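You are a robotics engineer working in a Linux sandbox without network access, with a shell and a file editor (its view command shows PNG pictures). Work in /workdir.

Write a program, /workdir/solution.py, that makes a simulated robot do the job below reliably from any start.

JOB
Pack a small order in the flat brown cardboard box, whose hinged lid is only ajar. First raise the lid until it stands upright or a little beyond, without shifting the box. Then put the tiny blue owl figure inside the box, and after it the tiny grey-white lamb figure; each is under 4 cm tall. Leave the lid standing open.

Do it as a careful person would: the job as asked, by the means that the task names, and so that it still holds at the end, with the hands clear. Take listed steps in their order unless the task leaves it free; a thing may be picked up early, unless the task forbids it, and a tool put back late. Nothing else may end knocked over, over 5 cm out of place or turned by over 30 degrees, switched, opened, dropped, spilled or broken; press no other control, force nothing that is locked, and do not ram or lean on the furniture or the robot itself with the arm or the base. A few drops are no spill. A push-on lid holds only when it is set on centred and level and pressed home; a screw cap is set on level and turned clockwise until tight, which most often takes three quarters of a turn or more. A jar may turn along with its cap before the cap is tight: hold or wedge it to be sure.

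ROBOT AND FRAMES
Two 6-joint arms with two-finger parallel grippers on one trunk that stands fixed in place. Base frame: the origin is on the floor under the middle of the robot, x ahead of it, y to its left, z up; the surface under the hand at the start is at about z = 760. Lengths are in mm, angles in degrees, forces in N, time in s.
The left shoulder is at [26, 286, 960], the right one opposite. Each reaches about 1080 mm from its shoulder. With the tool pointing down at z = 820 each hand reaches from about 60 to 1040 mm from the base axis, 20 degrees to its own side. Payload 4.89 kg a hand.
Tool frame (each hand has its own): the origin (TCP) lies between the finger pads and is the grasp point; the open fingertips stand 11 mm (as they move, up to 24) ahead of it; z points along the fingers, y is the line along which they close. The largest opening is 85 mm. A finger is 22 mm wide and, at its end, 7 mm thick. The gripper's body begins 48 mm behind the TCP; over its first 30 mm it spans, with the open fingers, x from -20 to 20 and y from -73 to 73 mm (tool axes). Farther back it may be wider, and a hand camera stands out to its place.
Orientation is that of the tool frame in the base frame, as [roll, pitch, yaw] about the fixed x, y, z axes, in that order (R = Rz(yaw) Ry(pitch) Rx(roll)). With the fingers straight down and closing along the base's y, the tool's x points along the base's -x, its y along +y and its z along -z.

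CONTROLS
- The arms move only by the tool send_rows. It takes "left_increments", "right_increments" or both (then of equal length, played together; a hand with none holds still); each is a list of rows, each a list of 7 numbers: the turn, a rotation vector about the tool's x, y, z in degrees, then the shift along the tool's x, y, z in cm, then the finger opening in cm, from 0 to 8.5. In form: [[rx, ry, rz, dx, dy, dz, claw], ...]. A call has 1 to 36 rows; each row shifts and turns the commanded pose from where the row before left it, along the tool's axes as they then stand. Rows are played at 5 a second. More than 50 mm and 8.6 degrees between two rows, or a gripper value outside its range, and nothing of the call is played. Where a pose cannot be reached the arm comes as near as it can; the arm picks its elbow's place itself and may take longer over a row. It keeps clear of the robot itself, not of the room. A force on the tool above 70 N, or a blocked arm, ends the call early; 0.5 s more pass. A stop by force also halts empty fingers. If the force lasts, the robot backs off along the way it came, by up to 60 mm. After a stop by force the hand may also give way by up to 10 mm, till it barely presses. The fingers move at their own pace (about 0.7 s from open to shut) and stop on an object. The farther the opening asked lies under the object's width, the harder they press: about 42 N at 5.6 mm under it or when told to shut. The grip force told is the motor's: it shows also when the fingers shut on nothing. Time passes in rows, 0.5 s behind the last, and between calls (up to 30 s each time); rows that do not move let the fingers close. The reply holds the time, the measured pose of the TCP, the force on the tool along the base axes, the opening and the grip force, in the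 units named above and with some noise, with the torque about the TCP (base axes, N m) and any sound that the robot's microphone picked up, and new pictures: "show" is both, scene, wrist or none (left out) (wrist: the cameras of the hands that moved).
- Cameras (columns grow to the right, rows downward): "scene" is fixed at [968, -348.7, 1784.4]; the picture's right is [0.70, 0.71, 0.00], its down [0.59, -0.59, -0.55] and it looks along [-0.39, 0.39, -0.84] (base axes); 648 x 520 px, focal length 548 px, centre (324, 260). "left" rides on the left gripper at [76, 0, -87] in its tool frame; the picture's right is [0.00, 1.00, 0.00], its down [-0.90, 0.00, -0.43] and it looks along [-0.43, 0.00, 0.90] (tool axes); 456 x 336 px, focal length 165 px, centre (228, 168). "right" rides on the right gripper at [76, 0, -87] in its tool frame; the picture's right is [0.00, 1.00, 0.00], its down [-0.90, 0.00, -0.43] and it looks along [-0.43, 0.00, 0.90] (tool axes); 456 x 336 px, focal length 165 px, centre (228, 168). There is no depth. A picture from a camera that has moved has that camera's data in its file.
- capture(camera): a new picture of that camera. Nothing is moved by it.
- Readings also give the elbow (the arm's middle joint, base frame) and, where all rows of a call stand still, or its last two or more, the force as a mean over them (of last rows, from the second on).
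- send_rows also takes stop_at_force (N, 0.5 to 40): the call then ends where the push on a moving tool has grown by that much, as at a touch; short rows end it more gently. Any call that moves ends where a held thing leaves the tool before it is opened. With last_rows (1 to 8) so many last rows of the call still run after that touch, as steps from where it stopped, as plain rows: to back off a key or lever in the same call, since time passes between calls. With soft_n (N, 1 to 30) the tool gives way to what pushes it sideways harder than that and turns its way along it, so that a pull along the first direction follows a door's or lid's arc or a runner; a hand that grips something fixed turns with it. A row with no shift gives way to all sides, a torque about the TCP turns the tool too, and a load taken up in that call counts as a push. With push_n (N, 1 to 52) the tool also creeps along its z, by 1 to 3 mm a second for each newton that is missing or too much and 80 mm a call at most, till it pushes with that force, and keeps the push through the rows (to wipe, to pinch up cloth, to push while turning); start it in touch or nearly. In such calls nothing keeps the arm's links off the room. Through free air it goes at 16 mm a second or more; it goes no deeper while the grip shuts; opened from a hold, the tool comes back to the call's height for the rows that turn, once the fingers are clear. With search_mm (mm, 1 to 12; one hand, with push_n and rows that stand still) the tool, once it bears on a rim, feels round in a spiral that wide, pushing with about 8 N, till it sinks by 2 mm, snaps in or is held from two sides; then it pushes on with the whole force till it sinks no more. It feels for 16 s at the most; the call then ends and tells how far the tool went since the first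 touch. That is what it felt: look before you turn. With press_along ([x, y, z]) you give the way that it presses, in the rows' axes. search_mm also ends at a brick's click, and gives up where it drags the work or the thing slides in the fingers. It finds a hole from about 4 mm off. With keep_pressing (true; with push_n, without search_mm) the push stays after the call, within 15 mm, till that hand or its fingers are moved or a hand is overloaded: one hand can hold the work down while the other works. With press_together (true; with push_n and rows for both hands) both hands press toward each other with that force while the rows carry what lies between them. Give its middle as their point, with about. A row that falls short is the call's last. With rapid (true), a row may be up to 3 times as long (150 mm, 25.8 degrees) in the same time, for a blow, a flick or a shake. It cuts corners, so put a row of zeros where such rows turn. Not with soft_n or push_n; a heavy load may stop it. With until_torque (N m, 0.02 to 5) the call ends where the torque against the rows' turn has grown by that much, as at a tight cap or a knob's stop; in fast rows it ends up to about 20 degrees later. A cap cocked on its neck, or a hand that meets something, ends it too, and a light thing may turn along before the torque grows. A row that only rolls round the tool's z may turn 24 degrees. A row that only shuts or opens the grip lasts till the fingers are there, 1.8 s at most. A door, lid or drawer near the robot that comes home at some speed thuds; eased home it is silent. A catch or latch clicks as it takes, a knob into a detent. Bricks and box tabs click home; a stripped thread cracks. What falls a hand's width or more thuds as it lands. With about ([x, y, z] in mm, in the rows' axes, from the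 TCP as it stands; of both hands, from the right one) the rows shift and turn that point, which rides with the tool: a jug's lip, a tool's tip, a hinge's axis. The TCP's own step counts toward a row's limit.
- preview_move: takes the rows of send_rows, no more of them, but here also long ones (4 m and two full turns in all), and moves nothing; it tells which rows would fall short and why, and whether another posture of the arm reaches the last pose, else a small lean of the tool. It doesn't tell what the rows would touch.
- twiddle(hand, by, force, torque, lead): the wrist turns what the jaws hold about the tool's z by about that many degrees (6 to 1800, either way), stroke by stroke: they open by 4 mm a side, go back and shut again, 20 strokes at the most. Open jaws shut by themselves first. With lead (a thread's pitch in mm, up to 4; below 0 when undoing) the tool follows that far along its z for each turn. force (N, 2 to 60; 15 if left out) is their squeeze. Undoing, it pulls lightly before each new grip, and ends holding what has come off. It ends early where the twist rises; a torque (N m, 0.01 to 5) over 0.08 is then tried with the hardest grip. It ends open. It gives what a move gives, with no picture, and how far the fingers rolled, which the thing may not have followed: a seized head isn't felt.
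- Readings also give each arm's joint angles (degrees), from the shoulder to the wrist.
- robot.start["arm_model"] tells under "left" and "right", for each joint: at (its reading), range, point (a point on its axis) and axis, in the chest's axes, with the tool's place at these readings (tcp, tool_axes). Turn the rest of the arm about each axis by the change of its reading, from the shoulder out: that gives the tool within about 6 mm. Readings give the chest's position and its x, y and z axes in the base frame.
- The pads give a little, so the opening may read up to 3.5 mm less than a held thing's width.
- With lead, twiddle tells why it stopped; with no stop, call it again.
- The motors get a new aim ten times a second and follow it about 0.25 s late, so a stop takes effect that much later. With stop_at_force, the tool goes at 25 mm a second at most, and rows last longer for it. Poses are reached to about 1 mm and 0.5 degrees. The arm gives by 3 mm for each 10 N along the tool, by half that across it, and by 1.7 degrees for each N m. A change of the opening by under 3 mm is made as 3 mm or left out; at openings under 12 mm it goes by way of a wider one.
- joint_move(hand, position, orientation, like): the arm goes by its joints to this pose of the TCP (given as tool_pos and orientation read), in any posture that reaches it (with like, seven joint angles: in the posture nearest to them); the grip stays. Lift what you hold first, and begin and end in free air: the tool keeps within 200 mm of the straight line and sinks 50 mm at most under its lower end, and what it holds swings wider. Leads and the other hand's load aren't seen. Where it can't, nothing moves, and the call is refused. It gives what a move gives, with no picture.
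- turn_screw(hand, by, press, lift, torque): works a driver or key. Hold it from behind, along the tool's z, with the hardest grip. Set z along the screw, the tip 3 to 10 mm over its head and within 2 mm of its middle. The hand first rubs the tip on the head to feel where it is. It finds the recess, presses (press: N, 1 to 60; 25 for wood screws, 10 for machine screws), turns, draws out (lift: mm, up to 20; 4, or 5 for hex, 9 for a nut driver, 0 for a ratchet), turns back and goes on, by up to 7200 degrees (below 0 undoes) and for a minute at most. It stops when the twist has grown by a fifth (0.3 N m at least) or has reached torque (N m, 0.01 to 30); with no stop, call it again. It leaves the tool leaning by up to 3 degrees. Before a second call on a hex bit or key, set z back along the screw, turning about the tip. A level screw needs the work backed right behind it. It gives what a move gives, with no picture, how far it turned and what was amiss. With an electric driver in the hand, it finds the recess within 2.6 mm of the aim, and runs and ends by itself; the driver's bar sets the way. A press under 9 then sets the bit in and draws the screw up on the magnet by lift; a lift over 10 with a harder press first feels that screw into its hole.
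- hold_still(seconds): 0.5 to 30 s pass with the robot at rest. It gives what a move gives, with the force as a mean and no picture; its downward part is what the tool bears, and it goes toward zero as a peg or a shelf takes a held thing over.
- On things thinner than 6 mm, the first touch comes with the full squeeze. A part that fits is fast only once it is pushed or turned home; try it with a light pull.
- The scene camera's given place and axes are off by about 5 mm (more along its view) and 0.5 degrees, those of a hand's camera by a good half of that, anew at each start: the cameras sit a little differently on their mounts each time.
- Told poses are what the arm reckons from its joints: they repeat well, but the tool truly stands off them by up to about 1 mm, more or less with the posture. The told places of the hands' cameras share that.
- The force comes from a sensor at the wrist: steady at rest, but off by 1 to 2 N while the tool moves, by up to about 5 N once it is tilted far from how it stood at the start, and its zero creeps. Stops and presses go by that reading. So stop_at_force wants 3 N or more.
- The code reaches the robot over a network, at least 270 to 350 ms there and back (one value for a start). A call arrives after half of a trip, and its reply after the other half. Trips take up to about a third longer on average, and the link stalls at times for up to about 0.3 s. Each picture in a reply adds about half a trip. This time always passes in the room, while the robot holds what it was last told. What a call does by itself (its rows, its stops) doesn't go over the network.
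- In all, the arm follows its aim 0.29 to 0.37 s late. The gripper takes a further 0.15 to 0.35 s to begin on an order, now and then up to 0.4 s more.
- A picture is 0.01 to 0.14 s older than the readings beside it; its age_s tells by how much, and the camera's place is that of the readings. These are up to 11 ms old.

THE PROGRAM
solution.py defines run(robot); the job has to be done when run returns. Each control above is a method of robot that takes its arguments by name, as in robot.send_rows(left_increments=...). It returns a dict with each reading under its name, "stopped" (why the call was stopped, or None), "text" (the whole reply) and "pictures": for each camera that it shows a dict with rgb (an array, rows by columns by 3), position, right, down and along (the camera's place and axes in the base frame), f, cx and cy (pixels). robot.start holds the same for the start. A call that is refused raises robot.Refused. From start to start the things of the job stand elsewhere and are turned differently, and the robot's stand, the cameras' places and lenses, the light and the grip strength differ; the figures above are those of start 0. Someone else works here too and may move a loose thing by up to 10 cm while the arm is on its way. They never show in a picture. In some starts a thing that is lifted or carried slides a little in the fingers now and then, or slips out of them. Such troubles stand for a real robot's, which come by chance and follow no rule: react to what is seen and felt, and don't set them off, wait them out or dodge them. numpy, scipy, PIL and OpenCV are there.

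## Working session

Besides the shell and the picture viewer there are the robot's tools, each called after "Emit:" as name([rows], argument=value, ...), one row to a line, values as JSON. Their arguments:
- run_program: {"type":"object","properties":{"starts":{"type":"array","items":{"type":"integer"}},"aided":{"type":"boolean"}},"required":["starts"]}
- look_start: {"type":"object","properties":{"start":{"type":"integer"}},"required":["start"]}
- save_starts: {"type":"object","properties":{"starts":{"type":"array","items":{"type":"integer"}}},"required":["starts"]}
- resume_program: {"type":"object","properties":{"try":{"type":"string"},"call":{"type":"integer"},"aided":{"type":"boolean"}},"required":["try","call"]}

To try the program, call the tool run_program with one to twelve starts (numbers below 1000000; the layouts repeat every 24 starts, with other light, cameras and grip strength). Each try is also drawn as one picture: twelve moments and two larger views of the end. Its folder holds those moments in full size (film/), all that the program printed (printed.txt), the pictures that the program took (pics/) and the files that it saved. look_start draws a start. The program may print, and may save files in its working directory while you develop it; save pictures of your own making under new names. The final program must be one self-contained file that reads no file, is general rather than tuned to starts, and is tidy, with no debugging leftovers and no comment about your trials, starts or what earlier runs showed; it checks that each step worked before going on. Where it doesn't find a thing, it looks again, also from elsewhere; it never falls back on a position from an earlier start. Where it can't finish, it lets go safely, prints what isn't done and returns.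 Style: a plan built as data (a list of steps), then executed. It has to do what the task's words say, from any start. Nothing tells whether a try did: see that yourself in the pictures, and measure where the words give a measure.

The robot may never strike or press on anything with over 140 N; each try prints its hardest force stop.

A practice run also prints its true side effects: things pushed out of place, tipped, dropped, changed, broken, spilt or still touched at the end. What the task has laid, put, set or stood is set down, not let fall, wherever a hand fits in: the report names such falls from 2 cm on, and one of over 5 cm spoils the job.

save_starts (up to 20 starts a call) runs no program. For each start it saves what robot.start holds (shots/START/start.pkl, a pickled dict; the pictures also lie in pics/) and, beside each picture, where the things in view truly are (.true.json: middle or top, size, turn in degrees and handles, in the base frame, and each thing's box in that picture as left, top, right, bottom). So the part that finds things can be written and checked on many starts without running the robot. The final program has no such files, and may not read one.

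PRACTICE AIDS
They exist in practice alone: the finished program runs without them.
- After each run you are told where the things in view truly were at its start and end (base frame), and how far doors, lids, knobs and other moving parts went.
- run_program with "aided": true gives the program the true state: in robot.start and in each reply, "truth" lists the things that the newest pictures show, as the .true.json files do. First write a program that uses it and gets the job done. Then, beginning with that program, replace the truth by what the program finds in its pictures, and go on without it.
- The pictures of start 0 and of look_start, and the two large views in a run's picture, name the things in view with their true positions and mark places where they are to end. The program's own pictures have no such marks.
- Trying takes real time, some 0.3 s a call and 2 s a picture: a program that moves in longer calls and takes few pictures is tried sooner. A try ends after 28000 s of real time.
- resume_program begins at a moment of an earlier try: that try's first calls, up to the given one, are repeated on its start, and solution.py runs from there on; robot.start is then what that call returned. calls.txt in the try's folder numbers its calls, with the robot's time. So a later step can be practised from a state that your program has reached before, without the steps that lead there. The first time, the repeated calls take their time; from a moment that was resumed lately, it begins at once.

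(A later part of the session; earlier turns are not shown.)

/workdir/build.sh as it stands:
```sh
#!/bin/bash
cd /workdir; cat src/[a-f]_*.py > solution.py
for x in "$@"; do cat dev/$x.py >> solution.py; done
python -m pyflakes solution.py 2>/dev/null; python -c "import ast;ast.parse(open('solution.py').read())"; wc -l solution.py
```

Emit:
run_program(starts=[100,101,102,103,104,105,106,107,108,109,110,111])

```text
start 100: the program ran to its end; ended at 282 s after 115 calls; force stops 0; side effects: none; picture: runs/016_start100/film.png
truly, at the start (base frame, mm): mailer lid middle [368.0, 62.0, 857.0], turned to 23.6 degrees (shut 0.0, open 115.0); owl figure middle [869.0, 32.0, 777.0], turned -148.0 degrees; lamb figure middle [679.0, -68.0, 779.0], turned 28.0 degrees; flamingo pencil pouch zip slider middle [696.0, 269.0, 785.0], slid to 0.0 (shut 0.0, open 209.0); flamingo pencil pouch flap middle [640.0, 172.0, 773.0], turned to -0.0 degrees (shut 0.0, open 40.0); toy brick box middle [659.0, 348.0, 775.0], turned -170.0 degrees; square highlighter middle [681.0, 301.0, 767.0], turned 87.0 degrees; square highlighter middle [691.0, 288.0, 767.0], turned 88.0 degrees; wrapped leopard purse middle [702.0, 238.0, 772.0], turned -90.0 degrees; highlighter cap middle [726.0, 298.0, 769.0], turned 87.0 degrees; highlighter cap middle [739.0, 286.0, 769.0], turned 88.0 degrees; small eraser middle [721.0, 389.0, 765.0], turned -17.0 degrees
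truly, at the end (base frame, mm): mailer lid middle [363.0, 163.0, 914.0], turned to 100.0 degrees (shut 0.0, open 115.0); owl figure middle [392.0, 55.0, 771.0], turned -131.0 degrees; mailer box top [368.0, 64.0, 762.0], turned 3.0 degrees; lamb figure middle [345.0, 71.0, 782.0], turned -110.0 degrees; flamingo pencil pouch zip slider middle [696.0, 269.0, 785.0], slid to 0.0 (shut 0.0, open 209.0); flamingo pencil pouch flap middle [640.0, 172.0, 773.0], turned to -0.0 degrees (shut 0.0, open 40.0); toy brick box middle [659.0, 348.0, 775.0], turned -170.0 degrees; square highlighter middle [681.0, 301.0, 767.0], turned 87.0 degrees; square highlighter middle [691.0, 288.0, 767.0], turned 88.0 degrees; wrapped leopard purse middle [702.0, 238.0, 772.0], turned -90.0 degrees; highlighter cap middle [726.0, 298.0, 769.0], turned 87.0 degrees; highlighter cap middle [739.0, 286.0, 769.0], turned 88.0 degrees; small eraser middle [721.0, 389.0, 765.0], turned -17.0 degrees
truly, parts that move: mailer lid turns from 0 (shut) to 115 (open) degrees: 23.6 at the start, 23.6 to 100 on the way, 100 at the end; flamingo pencil pouch zip slider slides from 0 (shut) to 209 (open) mm: 0 at the start, 0 to 0 on the way, 0 at the end; flamingo pencil pouch flap turns from 0 (shut) to 40 (open) degrees: -0 at the start, -0 to -0 on the way, -0 at the end; mesh zip pouch flap turns from 0 (shut) to 40 (open) degrees: -0 at the start, -0 to -0 on the way, -0 at the end; postal scale tare button slides from 0 (shut) to 2 (open) mm: -0 at the start, -0 to -0 on the way, -0 at the end; small spray bottle trigger turns from 0 (shut) to 20 (open) degrees: -0 at the start, -0 to -0 on the way, -0 at the end; mesh zip pouch zip slider slides from 0 (shut) to 181 (open) mm: 0 at the start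, 0 to 0 on the way, 0 at the end
Trouble while trying to put the owl in the box: the hand met something on its way down
The owl has slipped out of the fingers.
The order is packed.

start 101: the program ran to its end; ended at 308 s after 115 calls; force stops 0; side effects: none; picture: runs/016_start101/film.png
truly, at the start (base frame, mm): mailer lid middle [360.0, -98.0, 857.0], turned to 23.6 degrees (shut 0.0, open 115.0); owl figure middle [869.0, 82.0, 777.0], turned -148.0 degrees; lamb figure middle [985.0, -11.0, 779.0], turned -135.0 degrees
truly, at the end (base frame, mm): mailer lid middle [453.0, -56.0, 914.0], turned to 100.0 degrees (shut 0.0, open 115.0); owl figure middle [339.0, -77.0, 780.0], turned -168.0 degrees; mailer box top [362.0, -97.0, 762.0], turned -65.0 degrees; lamb figure middle [379.0, -120.0, 782.0], turned 174.0 degrees
truly, parts that move: mailer lid turns from 0 (shut) to 115 (open) degrees: 23.6 at the start, 23.6 to 100 on the way, 100 at the end; postal scale tare button slides from 0 (shut) to 2 (open) mm: -0 at the start, -0 to -0 on the way, -0 at the end; mesh zip pouch flap turns from 0 (shut) to 40 (open) degrees: -0 at the start, -0 to -0 on the way, -0 at the end; flamingo pencil pouch flap turns from 0 (shut) to 40 (open) degrees: -0 at the start, -0 to -0 on the way, -0 at the end; small spray bottle trigger turns from 0 (shut) to 20 (open) degrees: -0 at the start, -0 to -0 on the way, -0 at the end; mesh zip pouch zip slider slides from 0 (shut) to 181 (open) mm: 0 at the start, 0 to 0 on the way, -0 at the end; start key slides from 0 (shut) to 2 (open) mm: -0 at the start, -0 to -0 on the way, -0 at the end
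The order is packed.

start 102: the program ran to its end; ended at 264 s after 114 calls; force stops 0; side effects: none; picture: runs/016_start102/film.png
truly, at the start (base frame, mm): mailer lid middle [421.0, -109.0, 857.0], turned to 23.6 degrees (shut 0.0, open 115.0); owl figure middle [869.0, 32.0, 777.0], turned -148.0 degrees; lamb figure middle [856.0, -106.0, 779.0], turned -14.0 degrees; mailer box middle [419.0, -108.0, 790.0], turned 55.0 degrees; postal scale tare button middle [524.0, -465.0, 779.0], slid to -0.0 (shut 0.0, open 2.0); postal scale middle [610.0, -410.0, 769.0], turned -90.0 degrees; flamingo pencil pouch flap middle [640.0, 172.0, 773.0], turned to -0.0 degrees (shut 0.0, open 40.0)
truly, at the end (base frame, mm): mailer lid middle [336.0, -51.0, 914.0], turned to 100.4 degrees (shut 0.0, open 115.0); owl figure middle [446.0, -89.0, 780.0], turned -48.0 degrees; mailer box top [419.0, -108.0, 762.0], turned 55.0 degrees; lamb figure middle [414.0, -138.0, 782.0], turned 49.0 degrees; mailer box middle [419.0, -108.0, 790.0], turned 55.0 degrees; postal scale tare button middle [524.0, -465.0, 779.0], slid to -0.0 (shut 0.0, open 2.0); postal scale middle [610.0, -410.0, 769.0], turned -90.0 degrees; flamingo pencil pouch flap middle [640.0, 172.0, 773.0], turned to -0.0 degrees (shut 0.0, open 40.0)
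truly, parts that move: mailer lid turns from 0 (shut) to 115 (open) degrees: 23.6 at the start, 23.6 to 100.4 on the way, 100.4 at the end; postal scale tare button slides from 0 (shut) to 2 (open) mm: -0 at the start, -0 to -0 on the way, -0 at the end; flamingo pencil pouch flap turns from 0 (shut) to 40 (open) degrees: -0 at the start, -0 to -0 on the way, -0 at the end; mesh zip pouch flap turns from 0 (shut) to 40 (open) degrees: -0 at the start, -0 to -0 on the way, -0 at the end; mesh zip pouch zip slider slides from 0 (shut) to 181 (open) mm: 0 at the start, 0 to 0 on the way, 0 at the end; small spray bottle trigger turns from 0 (shut) to 20 (open) degrees: -0 at the start, -0 to -0 on the way, -0 at the end; start key slides from 0 (shut) to 2 (open) mm: -0 at the start, -0 to -0 on the way, -0 at the end
The order is packed.

start 103: the program ran to its end; ended at 279 s after 115 calls; force stops 0; side effects: none; picture: runs/016_start103/film.png
truly, at the start (base frame, mm): mailer lid middle [320.0, -65.0, 857.0], turned to 23.6 degrees (shut 0.0, open 115.0); owl figure middle [869.0, 32.0, 777.0], turned -148.0 degrees; mailer box top [318.0, -65.0, 762.0], turned 95.0 degrees; lamb figure middle [1010.0, -89.0, 779.0], turned -141.0 degrees
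truly, at the end (base frame, mm): mailer lid middle [220.0, -73.0, 915.0], turned to 99.2 degrees (shut 0.0, open 115.0); owl figure middle [332.0, -30.0, 780.0], turned -5.0 degrees; mailer box top [318.0, -65.0, 762.0], turned 95.0 degrees; lamb figure middle [311.0, -96.0, 782.0], turned 50.0 degrees
truly, parts that move: mailer lid turns from 0 (shut) to 115 (open) degrees: 23.6 at the start, 23.6 to 99.2 on the way, 99.2 at the end; flamingo pencil pouch flap turns from 0 (shut) to 40 (open) degrees: -0 at the start, -0 to -0 on the way, -0 at the end; flamingo pencil pouch zip slider slides from 0 (shut) to 209 (open) mm: 0 at the start, 0 to 0 on the way, 0 at the end; postal scale tare button slides from 0 (shut) to 2 (open) mm: -0 at the start, -0 to -0 on the way, -0 at the end; mesh zip pouch zip slider slides from 0 (shut) to 181 (open) mm: 0 at the start, 0 to 0 on the way, 0 at the end; mesh zip pouch flap turns from 0 (shut) to 40 (open) degrees: -0 at the start, -0 to -0 on the way, -0 at the end; small spray bottle trigger turns from 0 (shut) to 20 (open) degrees: -0 at the start, -0 to -0 on the way, -0 at the end; start key slides from 0 (shut) to 2 (open) mm: -0 at the start, -0 to -0 on the way, -0 at the end
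The order is packed.

start 104: the program ran to its end; ended at 280 s after 115 calls; force stops 0; side effects: none; picture: runs/016_start104/film.png
truly, at the start (base frame, mm): mailer lid middle [458.0, 91.0, 857.0], turned to 23.6 degrees (shut 0.0, open 115.0); owl figure middle [919.0, 82.0, 777.0], turned -148.0 degrees; lamb figure middle [998.0, 0.0, 779.0], turned 17.0 degrees; flamingo pencil pouch flap middle [690.0, 222.0, 773.0], turned to -0.0 degrees (shut 0.0, open 40.0)
truly, at the end (base frame, mm): mailer lid middle [377.0, 24.0, 914.0], turned to 101.8 degrees (shut 0.0, open 115.0); owl figure middle [446.0, 120.0, 780.0], turned 42.0 degrees; mailer box top [456.0, 90.0, 762.0], turned 130.0 degrees; lamb figure middle [487.0, 35.0, 782.0], turned -103.0 degrees; flamingo pencil pouch flap middle [690.0, 222.0, 773.0], turned to -0.0 degrees (shut 0.0, open 40.0)
truly, parts that move: mailer lid turns from 0 (shut) to 115 (open) degrees: 23.6 at the start, 23.6 to 101.8 on the way, 101.8 at the end; flamingo pencil pouch flap turns from 0 (shut) to 40 (open) degrees: -0 at the start, -0 to -0 on the way, -0 at the end; postal scale tare button slides from 0 (shut) to 2 (open) mm: -0 at the start, -0 to -0 on the way, -0 at the end; mesh zip pouch flap turns from 0 (shut) to 40 (open) degrees: -0 at the start, -0 to -0 on the way, -0 at the end; flamingo pencil pouch zip slider slides from 0 (shut) to 209 (open) mm: 0 at the start, 0 to 0 on the way, 0 at the end; mesh zip pouch zip slider slides from 0 (shut) to 181 (open) mm: 0 at the start, 0 to 0 on the way, 0 at the end; small spray bottle trigger turns from 0 (shut) to 20 (open) degrees: -0 at the start, -0 to -0 on the way, -0 at the end
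The order is packed.

start 105: the program ran to its end; ended at 286 s after 114 calls; force stops 0; side effects: none; picture: runs/016_start105/film.png
truly, at the start (base frame, mm): mailer lid middle [389.0, -163.0, 857.0], turned to 23.6 degrees (shut 0.0, open 115.0); owl figure middle [919.0, -18.0, 777.0], turned -148.0 degrees; lamb figure middle [925.0, -176.0, 779.0], turned 127.0 degrees
truly, at the end (base frame, mm): mailer lid middle [293.0, -194.0, 915.0], turned to 99.3 degrees (shut 0.0, open 115.0); owl figure middle [371.0, -137.0, 780.0], turned 13.0 degrees; mailer box top [387.0, -164.0, 762.0], turned 108.0 degrees; lamb figure middle [401.0, -224.0, 782.0], turned -64.0 degrees
truly, parts that move: mailer lid turns from 0 (shut) to 115 (open) degrees: 23.6 at the start, 23.6 to 99.3 on the way, 99.3 at the end; flamingo pencil pouch flap turns from 0 (shut) to 40 (open) degrees: -0 at the start, -0 to -0 on the way, -0 at the end; postal scale tare button slides from 0 (shut) to 2 (open) mm: -0 at the start, -0 to -0 on the way, -0 at the end; mesh zip pouch flap turns from 0 (shut) to 40 (open) degrees: -0 at the start, -0 to -0 on the way, -0 at the end; flamingo pencil pouch zip slider slides from 0 (shut) to 209 (open) mm: 0 at the start, 0 to 0 on the way, 0 at the end; mesh zip pouch zip slider slides from 0 (shut) to 181 (open) mm: 0 at the start, 0 to 0 on the way, 0 at the end; small spray bottle trigger turns from 0 (shut) to 20 (open) degrees: -0 at the start, -0 to -0 on the way, -0 at the end; start key slides from 0 (shut) to 2 (open) mm: -0 at the start, -0 to -0 on the way, -0 at the end
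The order is packed.

start 106: the program ran to its end; ended at 286 s after 115 calls; force stops 0; side effects: none; picture: runs/016_start106/film.png
truly, at the start (base frame, mm): mailer lid middle [368.0, 103.0, 857.0], turned to 23.6 degrees (shut 0.0, open 115.0); owl figure middle [869.0, 82.0, 777.0], turned -148.0 degrees; lamb figure middle [908.0, -49.0, 779.0], turned 64.0 degrees; flamingo pencil pouch flap middle [640.0, 222.0, 773.0], turned to -0.0 degrees (shut 0.0, open 40.0); toy brick box middle [659.0, 398.0, 775.0], turned -170.0 degrees; square highlighter middle [681.0, 351.0, 767.0], turned 87.0 degrees; square highlighter middle [691.0, 338.0, 767.0], turned 88.0 degrees; wrapped leopard purse middle [702.0, 288.0, 772.0], turned -90.0 degrees; highlighter cap middle [726.0, 348.0, 769.0], turned 87.0 degrees; highlighter cap middle [739.0, 336.0, 769.0], turned 88.0 degrees; gem painting kit middle [717.0, 161.0, 770.0], turned -90.0 degrees
truly, at the end (base frame, mm): mailer lid middle [415.0, 196.0, 914.0], turned to 101.3 degrees (shut 0.0, open 115.0); owl figure middle [392.0, 76.0, 780.0], turned -98.0 degrees; mailer box top [369.0, 105.0, 762.0], turned -27.0 degrees; lamb figure middle [349.0, 127.0, 782.0], turned 73.0 degrees; flamingo pencil pouch flap middle [640.0, 222.0, 773.0], turned to -0.0 degrees (shut 0.0, open 40.0); toy brick box middle [659.0, 398.0, 775.0], turned -170.0 degrees; square highlighter middle [681.0, 351.0, 767.0], turned 87.0 degrees; square highlighter middle [691.0, 338.0, 767.0], turned 88.0 degrees; wrapped leopard purse middle [702.0, 288.0, 772.0], turned -90.0 degrees; highlighter cap middle [726.0, 348.0, 769.0], turned 87.0 degrees; highlighter cap middle [739.0, 336.0,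 769.0], turned 88.0 degrees; gem painting kit middle [717.0, 161.0, 770.0], turned -90.0 degrees
truly, parts that move: mailer lid turns from 0 (shut) to 115 (open) degrees: 23.6 at the start, 23.6 to 101.3 on the way, 101.3 at the end; flamingo pencil pouch flap turns from 0 (shut) to 40 (open) degrees: -0 at the start, -0 to -0 on the way, -0 at the end; mesh zip pouch flap turns from 0 (shut) to 40 (open) degrees: -0 at the start, -0 to -0 on the way, -0 at the end; mesh zip pouch zip slider slides from 0 (shut) to 181 (open) mm: 0 at the start, 0 to 0 on the way, 0 at the end; postal scale tare button slides from 0 (shut) to 2 (open) mm: -0 at the start, -0 to -0 on the way, -0 at the end; small spray bottle trigger turns from 0 (shut) to 20 (open) degrees: -0 at the start, -0 to -0 on the way, -0 at the end; flamingo pencil pouch zip slider slides from 0 (shut) to 209 (open) mm: 0 at the start, 0 to 0 on the way, 0 at the end; start key slides from 0 (shut) to 2 (open) mm: -0 at the start, -0 to -0 on the way, -0 at the end
The order is packed.

start 107: the program ran to its end; ended at 472 s after 207 calls; force stops 0; side effects: none; picture: runs/016_start107/film.png
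truly, at the start (base frame, mm): mailer lid middle [433.0, -133.0, 857.0], turned to 23.6 degrees (shut 0.0, open 115.0); owl figure middle [869.0, -18.0, 777.0], turned -148.0 degrees; lamb figure middle [996.0, -30.0, 779.0], turned -49.0 degrees; flamingo pencil pouch flap middle [640.0, 122.0, 773.0], turned to -0.0 degrees (shut 0.0, open 40.0); flamingo pencil pouch zip slider middle [696.0, 219.0, 785.0], slid to 0.0 (shut 0.0, open 209.0); toy brick box middle [659.0, 298.0, 775.0], turned -170.0 degrees; square highlighter middle [681.0, 250.0, 767.0], turned 87.0 degrees; square highlighter middle [691.0, 238.0, 767.0], turned 88.0 degrees; wrapped leopard purse middle [702.0, 188.0, 772.0], turned -90.0 degrees; postal scale middle [610.0, -460.0, 769.0], turned -90.0 degrees; postal scale tare button middle [524.0, -515.0, 779.0], slid to -0.0 (shut 0.0, open 2.0)
truly, at the end (base frame, mm): mailer lid middle [461.0, -33.0, 914.0], turned to 101.4 degrees (shut 0.0, open 115.0); owl figure middle [456.0, -169.0, 780.0], turned 142.0 degrees; mailer box top [433.0, -131.0, 762.0], turned -16.0 degrees; lamb figure middle [410.0, -108.0, 772.0], turned -176.0 degrees; flamingo pencil pouch flap middle [640.0, 122.0, 773.0], turned to -0.0 degrees (shut 0.0, open 40.0); flamingo pencil pouch zip slider middle [696.0, 219.0, 785.0], slid to 0.0 (shut 0.0, open 209.0); toy brick box middle [659.0, 298.0, 775.0], turned -170.0 degrees; square highlighter middle [681.0, 250.0, 767.0], turned 87.0 degrees; square highlighter middle [691.0, 238.0, 767.0], turned 88.0 degrees; wrapped leopard purse middle [702.0, 188.0, 772.0], turned -90.0 degrees; postal scale middle [610.0, -460.0, 769.0], turned -90.0 degrees; postal scale tare button middle [524.0, -515.0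, 779.0], slid to -0.0 (shut 0.0, open 2.0)
truly, parts that move: mailer lid turns from 0 (shut) to 115 (open) degrees: 23.6 at the start, 23.6 to 101.4 on the way, 101.4 at the end; flamingo pencil pouch flap turns from 0 (shut) to 40 (open) degrees: -0 at the start, -0 to -0 on the way, -0 at the end; flamingo pencil pouch zip slider slides from 0 (shut) to 209 (open) mm: 0 at the start, 0 to 0 on the way, 0 at the end; postal scale tare button slides from 0 (shut) to 2 (open) mm: -0 at the start, -0 to -0 on the way, -0 at the end; mesh zip pouch zip slider slides from 0 (shut) to 181 (open) mm: 0 at the start, 0 to 0 on the way, 0 at the end; mesh zip pouch flap turns from 0 (shut) to 40 (open) degrees: -0 at the start, -0 to -0 on the way, -0 at the end; small spray bottle trigger turns from 0 (shut) to 20 (open) degrees: -0 at the start, -0 to -0 on the way, -0 at the end; start key slides from 0 (shut) to 2 (open) mm: -0 at the start, -0 to -0 on the way, -0 at the end
Trouble while trying to put the lamb in the box: no hand can take the figure into the box
Trouble while trying to put the lamb in the box: no hand can take the figure into the box
Trouble while trying to put the lamb in the box: the right arm was stopped: stopped in row 29 (right hand): the held thing left the tool; the commanded pose is now the measured one
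The lamb has slipped out of the fingers.
The order is packed.

start 108: the program ran to its end; ended at 272 s after 114 calls; force stops 0; side effects: none; picture: runs/016_start108/film.png
truly, at the start (base frame, mm): mailer lid middle [393.0, -6.0, 857.0], turned to 23.6 degrees (shut 0.0, open 115.0); owl figure middle [869.0, 32.0, 777.0], turned -148.0 degrees; mailer box top [392.0, -4.0, 762.0], turned 41.0 degrees; lamb figure middle [866.0, -52.0, 779.0], turned -13.0 degrees
truly, at the end (base frame, mm): mailer lid middle [326.0, 73.0, 914.0], turned to 101.0 degrees (shut 0.0, open 115.0); owl figure middle [431.0, 8.0, 780.0], turned -48.0 degrees; mailer box top [392.0, -4.0, 762.0], turned 41.0 degrees; lamb figure middle [398.0, -51.0, 782.0], turned -53.0 degrees
truly, parts that move: mailer lid turns from 0 (shut) to 115 (open) degrees: 23.6 at the start, 23.6 to 101 on the way, 101 at the end; flamingo pencil pouch flap turns from 0 (shut) to 40 (open) degrees: -0 at the start, -0 to -0 on the way, -0 at the end; mesh zip pouch flap turns from 0 (shut) to 40 (open) degrees: -0 at the start, -0 to -0 on the way, -0 at the end; mesh zip pouch zip slider slides from 0 (shut) to 181 (open) mm: 0 at the start, 0 to 0 on the way, -0 at the end; postal scale tare button slides from 0 (shut) to 2 (open) mm: -0 at the start, -0 to -0 on the way, -0 at the end; small spray bottle trigger turns from 0 (shut) to 20 (open) degrees: -0 at the start, -0 to -0 on the way, -0 at the end; start key slides from 0 (shut) to 2 (open) mm: -0 at the start, -0 to -0 on the way, -0 at the end; curing lamp tray slides from 0 (shut) to 115 (open) mm: 0 at the start, 0 to 0 on the way, 0 at the end
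The order is packed.

start 109: the program ran to its end; ended at 271 s after 113 calls; force stops 0; side effects: none; picture: runs/016_start109/film.png
truly, at the start (base frame, mm): mailer lid middle [429.0, 74.0, 857.0], turned to 23.6 degrees (shut 0.0, open 115.0); owl figure middle [869.0, 32.0, 777.0], turned -148.0 degrees; mailer box top [428.0, 72.0, 762.0], turned 159.0 degrees; lamb figure middle [766.0, -147.0, 779.0], turned -10.0 degrees; postal scale middle [610.0, -410.0, 769.0], turned -90.0 degrees
truly, at the end (base frame, mm): mailer lid middle [392.0, -24.0, 914.0], turned to 101.6 degrees (shut 0.0, open 115.0); owl figure middle [468.0, 87.0, 780.0], turned -118.0 degrees; mailer box top [428.0, 72.0, 762.0], turned 159.0 degrees; lamb figure middle [423.0, 118.0, 773.0], turned -78.0 degrees; postal scale middle [610.0, -410.0, 769.0], turned -90.0 degrees
truly, parts that move: mailer lid turns from 0 (shut) to 115 (open) degrees: 23.6 at the start, 23.6 to 101.6 on the way, 101.6 at the end; postal scale tare button slides from 0 (shut) to 2 (open) mm: -0 at the start, -0 to -0 on the way, -0 at the end; flamingo pencil pouch flap turns from 0 (shut) to 40 (open) degrees: -0 at the start, -0 to -0 on the way, -0 at the end; mesh zip pouch flap turns from 0 (shut) to 40 (open) degrees: -0 at the start, -0 to -0 on the way, -0 at the end; mesh zip pouch zip slider slides from 0 (shut) to 181 (open) mm: 0 at the start, 0 to 0 on the way, 0 at the end; small spray bottle trigger turns from 0 (shut) to 20 (open) degrees: -0 at the start, -0 to -0 on the way, -0 at the end
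The order is packed.

start 110: the program ran to its end; ended at 290 s after 115 calls; force stops 0; side effects: none; picture: runs/016_start110/film.png
truly, at the start (base frame, mm): mailer lid middle [505.0, -139.0, 857.0], turned to 23.6 degrees (shut 0.0, open 115.0); owl figure middle [869.0, 82.0, 777.0], turned -148.0 degrees; mailer box top [505.0, -137.0, 762.0], turned -14.0 degrees; lamb figure middle [938.0, -86.0, 779.0], turned 84.0 degrees; postal scale tare button middle [524.0, -415.0, 779.0], slid to -0.0 (shut 0.0, open 2.0); mailer box middle [505.0, -137.0, 790.0], turned -14.0 degrees; postal scale middle [610.0, -360.0, 769.0], turned -90.0 degrees
truly, at the end (base frame, mm): mailer lid middle [529.0, -40.0, 914.0], turned to 100.5 degrees (shut 0.0, open 115.0); owl figure middle [470.0, -149.0, 780.0], turned -78.0 degrees; mailer box top [505.0, -137.0, 762.0], turned -14.0 degrees; lamb figure middle [537.0, -140.0, 782.0], turned 43.0 degrees; postal scale tare button middle [524.0, -415.0, 779.0], slid to -0.0 (shut 0.0, open 2.0); mailer box middle [505.0, -137.0, 790.0], turned -14.0 degrees; postal scale middle [610.0, -360.0, 769.0], turned -90.0 degrees
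truly, parts that move: mailer lid turns from 0 (shut) to 115 (open) degrees: 23.6 at the start, 23.6 to 100.5 on the way, 100.5 at the end; postal scale tare button slides from 0 (shut) to 2 (open) mm: -0 at the start, -0 to -0 on the way, -0 at the end; mesh zip pouch zip slider slides from 0 (shut) to 181 (open) mm: 0 at the start, 0 to 0 on the way, 0 at the end; small spray bottle trigger turns from 0 (shut) to 20 (open) degrees: -0 at the start, -0 to -0 on the way, -0 at the end; mesh zip pouch flap turns from 0 (shut) to 40 (open) degrees: -0 at the start, -0 to -0 on the way, -0 at the end; start key slides from 0 (shut) to 2 (open) mm: -0 at the start, -0 to -0 on the way, -0 at the end; flamingo pencil pouch flap turns from 0 (shut) to 40 (open) degrees: -0 at the start, -0 to -0 on the way, -0 at the end; curing lamp tray slides from 0 (shut) to 115 (open) mm: 0 at the start, 0 to 0 on the way, 0 at the end
The order is packed.

start 111: the program ran to its end; ended at 287 s after 115 calls; force stops 0; side effects: none; picture: runs/016_start111/film.png
truly, at the start (base frame, mm): mailer lid middle [420.0, 9.0, 857.0], turned to 23.6 degrees (shut 0.0, open 115.0); owl figure middle [869.0, 32.0, 777.0], turned -148.0 degrees; lamb figure middle [903.0, -30.0, 779.0], turned -38.0 degrees; mailer box middle [422.0, 10.0, 790.0], turned -64.0 degrees; flamingo pencil pouch flap middle [640.0, 172.0, 773.0], turned to -0.0 degrees (shut 0.0, open 40.0)
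truly, at the end (base frame, mm): mailer lid middle [512.0, 53.0, 914.0], turned to 99.8 degrees (shut 0.0, open 115.0); owl figure middle [430.0, -22.0, 780.0], turned -157.0 degrees; mailer box top [422.0, 10.0, 762.0], turned -65.0 degrees; lamb figure middle [421.0, 42.0, 782.0], turned 102.0 degrees; mailer box middle [422.0, 10.0, 790.0], turned -65.0 degrees; flamingo pencil pouch flap middle [640.0, 172.0, 773.0], turned to -0.0 degrees (shut 0.0, open 40.0)
truly, parts that move: mailer lid turns from 0 (shut) to 115 (open) degrees: 23.6 at the start, 23.6 to 99.8 on the way, 99.8 at the end; flamingo pencil pouch flap turns from 0 (shut) to 40 (open) degrees: -0 at the start, -0 to -0 on the way, -0 at the end; postal scale tare button slides from 0 (shut) to 2 (open) mm: -0 at the start, -0 to -0 on the way, -0 at the end; mesh zip pouch flap turns from 0 (shut) to 40 (open) degrees: -0 at the start, -0 to -0 on the way, -0 at the end; mesh zip pouch zip slider slides from 0 (shut) to 181 (open) mm: 0 at the start, 0 to 0 on the way, -0 at the end; flamingo pencil pouch zip slider slides from 0 (shut) to 209 (open) mm: 0 at the start, 0 to 0 on the way, 0 at the end; small spray bottle trigger turns from 0 (shut) to 20 (open) degrees: -0 at the start, -0 to -0 on the way, -0 at the end; start key slides from 0 (shut) to 2 (open) mm: -0 at the start, -0 to -0 on the way, -0 at the end
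The order is packed.
```

View /workdir/runs/016_start100/film.png

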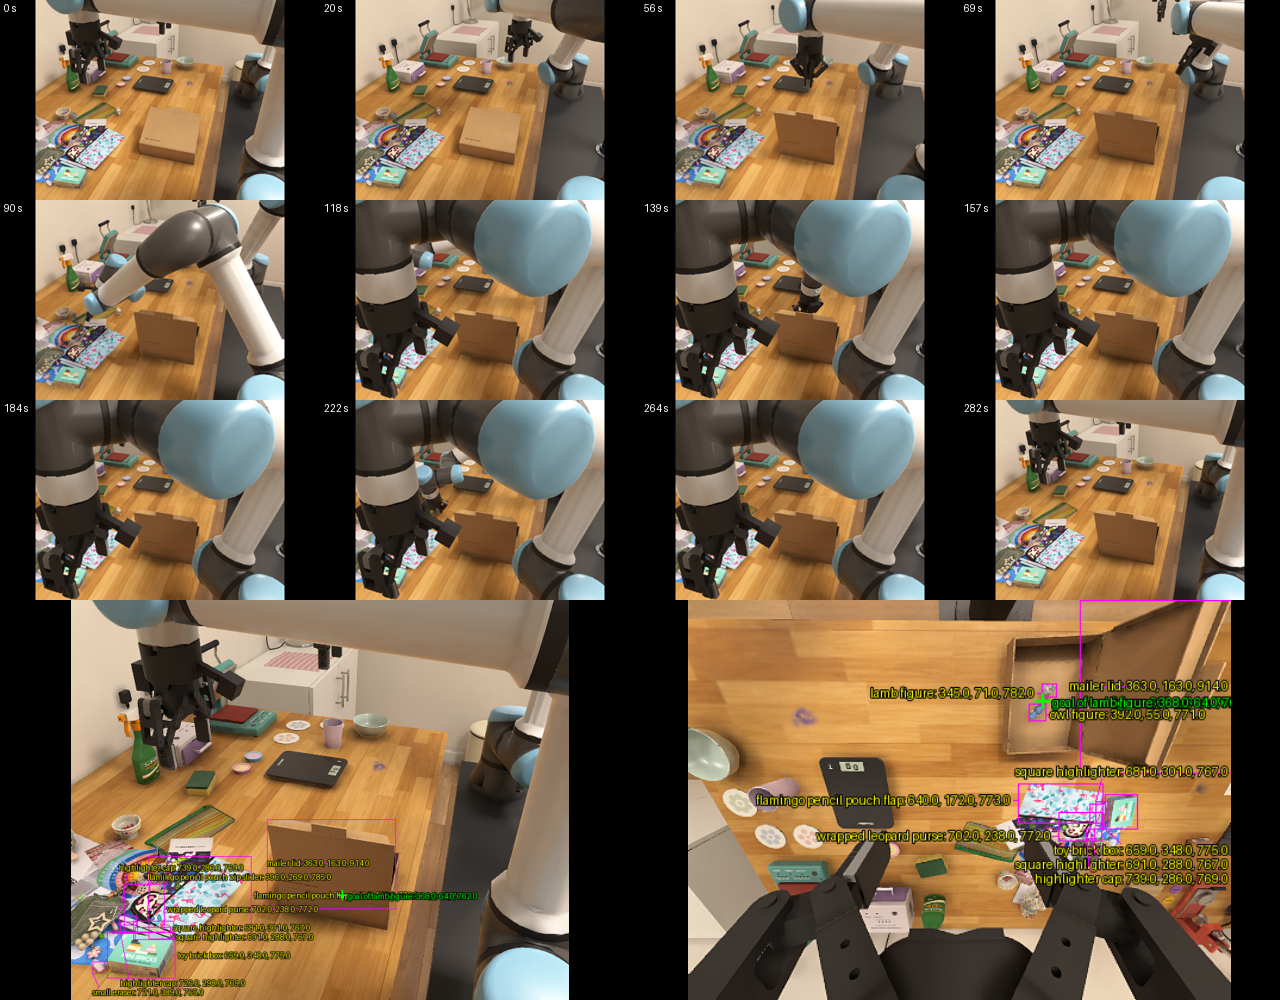

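```bash
cd /workdir; cp solution.py dev/solution_v11.py; cp -r src dev/src_v11; ls runs/016_start100 runs/016_start100/pics | tr '\n' ' ' | cut -c1-900; sed -n 48,66p runs/016_start100/calls.txt | cut -c1-260
```

```text
runs/016_start100: calls.txt film film.png pics printed.txt solution.py  runs/016_start100/pics: 000_left.json 000_left.png 000_right.json 000_right.png 000_scene.json 000_scene.png 004_left.json 004_left.png 007_left.json 007_left.png 009_left.json 009_left.png 010_scene.json 010_scene.png 014_left.json 014_left.png 015_scene.json 015_scene.png 023_left.json 023_left.png 025_left.json 025_left.png 028_left.json 028_left.png 029_scene.json 029_scene.png 032_left.json 032_left.png 034_left.json 034_left.png 036_left.json 036_left.png 039_left.json 039_left.png 042_left.json 042_left.png 044_left.json 044_left.png 046_left.json 046_left.png 049_left.json 049_left.png 056_right.json 056_right.png 061_right.json 061_right.png 062_scene.json 062_scene.png 065_right.json 065_right.png 066_scene.json 066_scene.png 072_right.json 072_right.png 074_right.json 074_right.png 077_right.json 077_righ
48 128.9 s capture
49 137.9 s send_rows
50 138.2 s capture
51 138.8 s capture
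52 144.4 s send_rows
53 145.8 s send_rows
54 148.0 s send_rows
55 150.9 s send_rows
56 151.3 s capture
57 153.6 s send_rows
58 153.9 s capture
59 156.4 s send_rows
60 156.8 s capture
61 157.3 s capture
62 163.8 s send_rows
63 164.1 s capture
64 166.1 s send_rows
65 166.5 s capture
66 170.6 s send_rows
```

```bash
cd /workdir; ./build.sh logger
```

```text
1498 solution.py
```

Emit:
run_program(starts=[100,107,109], aided=true)

```text
start 100: the program ran to its end; ended at 370 s after 156 calls; force stops 0; side effects: none; picture: runs/017_start100/film.png
truly, at the start (base frame, mm): mailer lid middle [368.0, 62.0, 857.0], turned to 23.6 degrees (shut 0.0, open 115.0); owl figure middle [869.0, 32.0, 777.0], turned -148.0 degrees; lamb figure middle [679.0, -68.0, 779.0], turned 28.0 degrees; flamingo pencil pouch zip slider middle [696.0, 269.0, 785.0], slid to 0.0 (shut 0.0, open 209.0); flamingo pencil pouch flap middle [640.0, 172.0, 773.0], turned to -0.0 degrees (shut 0.0, open 40.0); toy brick box middle [659.0, 348.0, 775.0], turned -170.0 degrees; square highlighter middle [681.0, 301.0, 767.0], turned 87.0 degrees; square highlighter middle [691.0, 288.0, 767.0], turned 88.0 degrees; wrapped leopard purse middle [702.0, 238.0, 772.0], turned -90.0 degrees; highlighter cap middle [726.0, 298.0, 769.0], turned 87.0 degrees; highlighter cap middle [739.0, 286.0, 769.0], turned 88.0 degrees; small eraser middle [721.0, 389.0, 765.0], turned -17.0 degrees
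truly, at the end (base frame, mm): mailer lid middle [363.0, 164.0, 914.0], turned to 100.3 degrees (shut 0.0, open 115.0); owl figure middle [344.0, 22.0, 772.0], turned -36.0 degrees; mailer box top [368.0, 64.0, 762.0], turned 3.0 degrees; lamb figure middle [403.0, 67.0, 782.0], turned 7.0 degrees; flamingo pencil pouch zip slider middle [696.0, 269.0, 785.0], slid to 0.0 (shut 0.0, open 209.0); flamingo pencil pouch flap middle [640.0, 172.0, 773.0], turned to -0.0 degrees (shut 0.0, open 40.0); toy brick box middle [659.0, 348.0, 775.0], turned -170.0 degrees; square highlighter middle [681.0, 301.0, 767.0], turned 87.0 degrees; square highlighter middle [691.0, 288.0, 767.0], turned 88.0 degrees; wrapped leopard purse middle [702.0, 238.0, 772.0], turned -90.0 degrees; highlighter cap middle [726.0, 298.0, 769.0], turned 87.0 degrees; highlighter cap middle [739.0, 286.0, 769.0], turned 88.0 degrees; small eraser middle [721.0, 389.0, 765.0], turned -17.0 degrees
truly, parts that move: mailer lid turns from 0 (shut) to 115 (open) degrees: 23.6 at the start, 23.6 to 100.3 on the way, 100.3 at the end; flamingo pencil pouch zip slider slides from 0 (shut) to 209 (open) mm: 0 at the start, 0 to 0 on the way, 0 at the end; flamingo pencil pouch flap turns from 0 (shut) to 40 (open) degrees: -0 at the start, -0 to -0 on the way, -0 at the end; mesh zip pouch flap turns from 0 (shut) to 40 (open) degrees: -0 at the start, -0 to -0 on the way, -0 at the end; postal scale tare button slides from 0 (shut) to 2 (open) mm: -0 at the start, -0 to -0 on the way, -0 at the end; small spray bottle trigger turns from 0 (shut) to 20 (open) degrees: -0 at the start, -0 to -0 on the way, -0 at the end; mesh zip pouch zip slider slides from 0 (shut) to 181 (open) mm: 0 at the start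, 0 to 0 on the way, 0 at the end
Trouble while trying to put the owl in the box: the right arm was stopped: stopped in row 18 (right hand): the held thing left the tool; the commanded pose is now the measured one
The owl has slipped out of the fingers.
The order is packed.

start 107: the program ran to its end; ended at 547 s after 232 calls; force stops 0; side effects: lamb figure was dropped, not set down; lamb figure was let fall 6 cm into its place; picture: runs/017_start107/film.png
truly, at the start (base frame, mm): mailer lid middle [433.0, -133.0, 857.0], turned to 23.6 degrees (shut 0.0, open 115.0); owl figure middle [869.0, -18.0, 777.0], turned -148.0 degrees; lamb figure middle [996.0, -30.0, 779.0], turned -49.0 degrees; flamingo pencil pouch flap middle [640.0, 122.0, 773.0], turned to -0.0 degrees (shut 0.0, open 40.0); flamingo pencil pouch zip slider middle [696.0, 219.0, 785.0], slid to 0.0 (shut 0.0, open 209.0); toy brick box middle [659.0, 298.0, 775.0], turned -170.0 degrees; square highlighter middle [681.0, 250.0, 767.0], turned 87.0 degrees; square highlighter middle [691.0, 238.0, 767.0], turned 88.0 degrees; wrapped leopard purse middle [702.0, 188.0, 772.0], turned -90.0 degrees; postal scale middle [610.0, -460.0, 769.0], turned -90.0 degrees; postal scale tare button middle [524.0, -515.0, 779.0], slid to -0.0 (shut 0.0, open 2.0)
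truly, at the end (base frame, mm): mailer lid middle [463.0, -34.0, 914.0], turned to 101.3 degrees (shut 0.0, open 115.0); owl figure middle [459.0, -153.0, 780.0], turned -79.0 degrees; mailer box top [434.0, -131.0, 762.0], turned -16.0 degrees; lamb figure middle [447.0, -201.0, 773.0], turned 121.0 degrees; flamingo pencil pouch flap middle [640.0, 122.0, 773.0], turned to -0.0 degrees (shut 0.0, open 40.0); flamingo pencil pouch zip slider middle [696.0, 219.0, 785.0], slid to 0.0 (shut 0.0, open 209.0); toy brick box middle [659.0, 298.0, 775.0], turned -170.0 degrees; square highlighter middle [681.0, 250.0, 767.0], turned 87.0 degrees; square highlighter middle [691.0, 238.0, 767.0], turned 88.0 degrees; postal scale middle [610.0, -460.0, 769.0], turned -90.0 degrees; wrapped leopard purse middle [702.0, 188.0, 772.0], turned -90.0 degrees; postal scale tare button middle [524.0, -515.0, 779.0], slid to -0.0 (shut 0.0, open 2.0)
truly, parts that move: mailer lid turns from 0 (shut) to 115 (open) degrees: 23.6 at the start, 23.6 to 101.3 on the way, 101.3 at the end; flamingo pencil pouch flap turns from 0 (shut) to 40 (open) degrees: -0 at the start, -0 to -0 on the way, -0 at the end; flamingo pencil pouch zip slider slides from 0 (shut) to 209 (open) mm: 0 at the start, 0 to 0 on the way, 0 at the end; postal scale tare button slides from 0 (shut) to 2 (open) mm: -0 at the start, -0 to -0 on the way, -0 at the end; mesh zip pouch zip slider slides from 0 (shut) to 181 (open) mm: 0 at the start, 0 to 0 on the way, 0 at the end; mesh zip pouch flap turns from 0 (shut) to 40 (open) degrees: -0 at the start, -0 to -0 on the way, -0 at the end; small spray bottle trigger turns from 0 (shut) to 20 (open) degrees: -0 at the start, -0 to -0 on the way, -0 at the end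; start key slides from 0 (shut) to 2 (open) mm: -0 at the start, -0 to -0 on the way, -0 at the end
Trouble while trying to put the lamb in the box: no hand can take the figure into the box
Trouble while trying to put the lamb in the box: no hand can take the figure into the box
Trouble while trying to put the lamb in the box: no hand can take the figure into the box
Trouble while trying to put the lamb in the box: the right arm was stopped: stopped in row 34 (right hand): the held thing left the tool; the commanded pose is now the measured one
The lamb has slipped out of the fingers.
Trouble while trying to put the lamb in the box: the right arm was stopped: stopped in row 9 (right hand): the held thing left the tool; the commanded pose is now the measured one
The lamb has slipped out of the fingers.
The order is packed.

start 109: the program ran to its end; ended at 272 s after 114 calls; force stops 0; side effects: none; picture: runs/017_start109/film.png
truly, at the start (base frame, mm): mailer lid middle [429.0, 74.0, 857.0], turned to 23.6 degrees (shut 0.0, open 115.0); owl figure middle [869.0, 32.0, 777.0], turned -148.0 degrees; mailer box top [428.0, 72.0, 762.0], turned 159.0 degrees; lamb figure middle [766.0, -147.0, 779.0], turned -10.0 degrees; postal scale middle [610.0, -410.0, 769.0], turned -90.0 degrees
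truly, at the end (base frame, mm): mailer lid middle [392.0, -23.0, 914.0], turned to 101.3 degrees (shut 0.0, open 115.0); owl figure middle [469.0, 87.0, 780.0], turned -118.0 degrees; mailer box top [428.0, 72.0, 762.0], turned 159.0 degrees; lamb figure middle [403.0, 90.0, 782.0], turned 39.0 degrees; postal scale middle [610.0, -410.0, 769.0], turned -90.0 degrees
truly, parts that move: mailer lid turns from 0 (shut) to 115 (open) degrees: 23.6 at the start, 23.6 to 101.3 on the way, 101.3 at the end; postal scale tare button slides from 0 (shut) to 2 (open) mm: -0 at the start, -0 to -0 on the way, -0 at the end; flamingo pencil pouch flap turns from 0 (shut) to 40 (open) degrees: -0 at the start, -0 to -0 on the way, -0 at the end; mesh zip pouch flap turns from 0 (shut) to 40 (open) degrees: -0 at the start, -0 to -0 on the way, -0 at the end; mesh zip pouch zip slider slides from 0 (shut) to 181 (open) mm: 0 at the start, 0 to 0 on the way, -0 at the end; small spray bottle trigger turns from 0 (shut) to 20 (open) degrees: -0 at the start, -0 to -0 on the way, -0 at the end
The order is packed.
```

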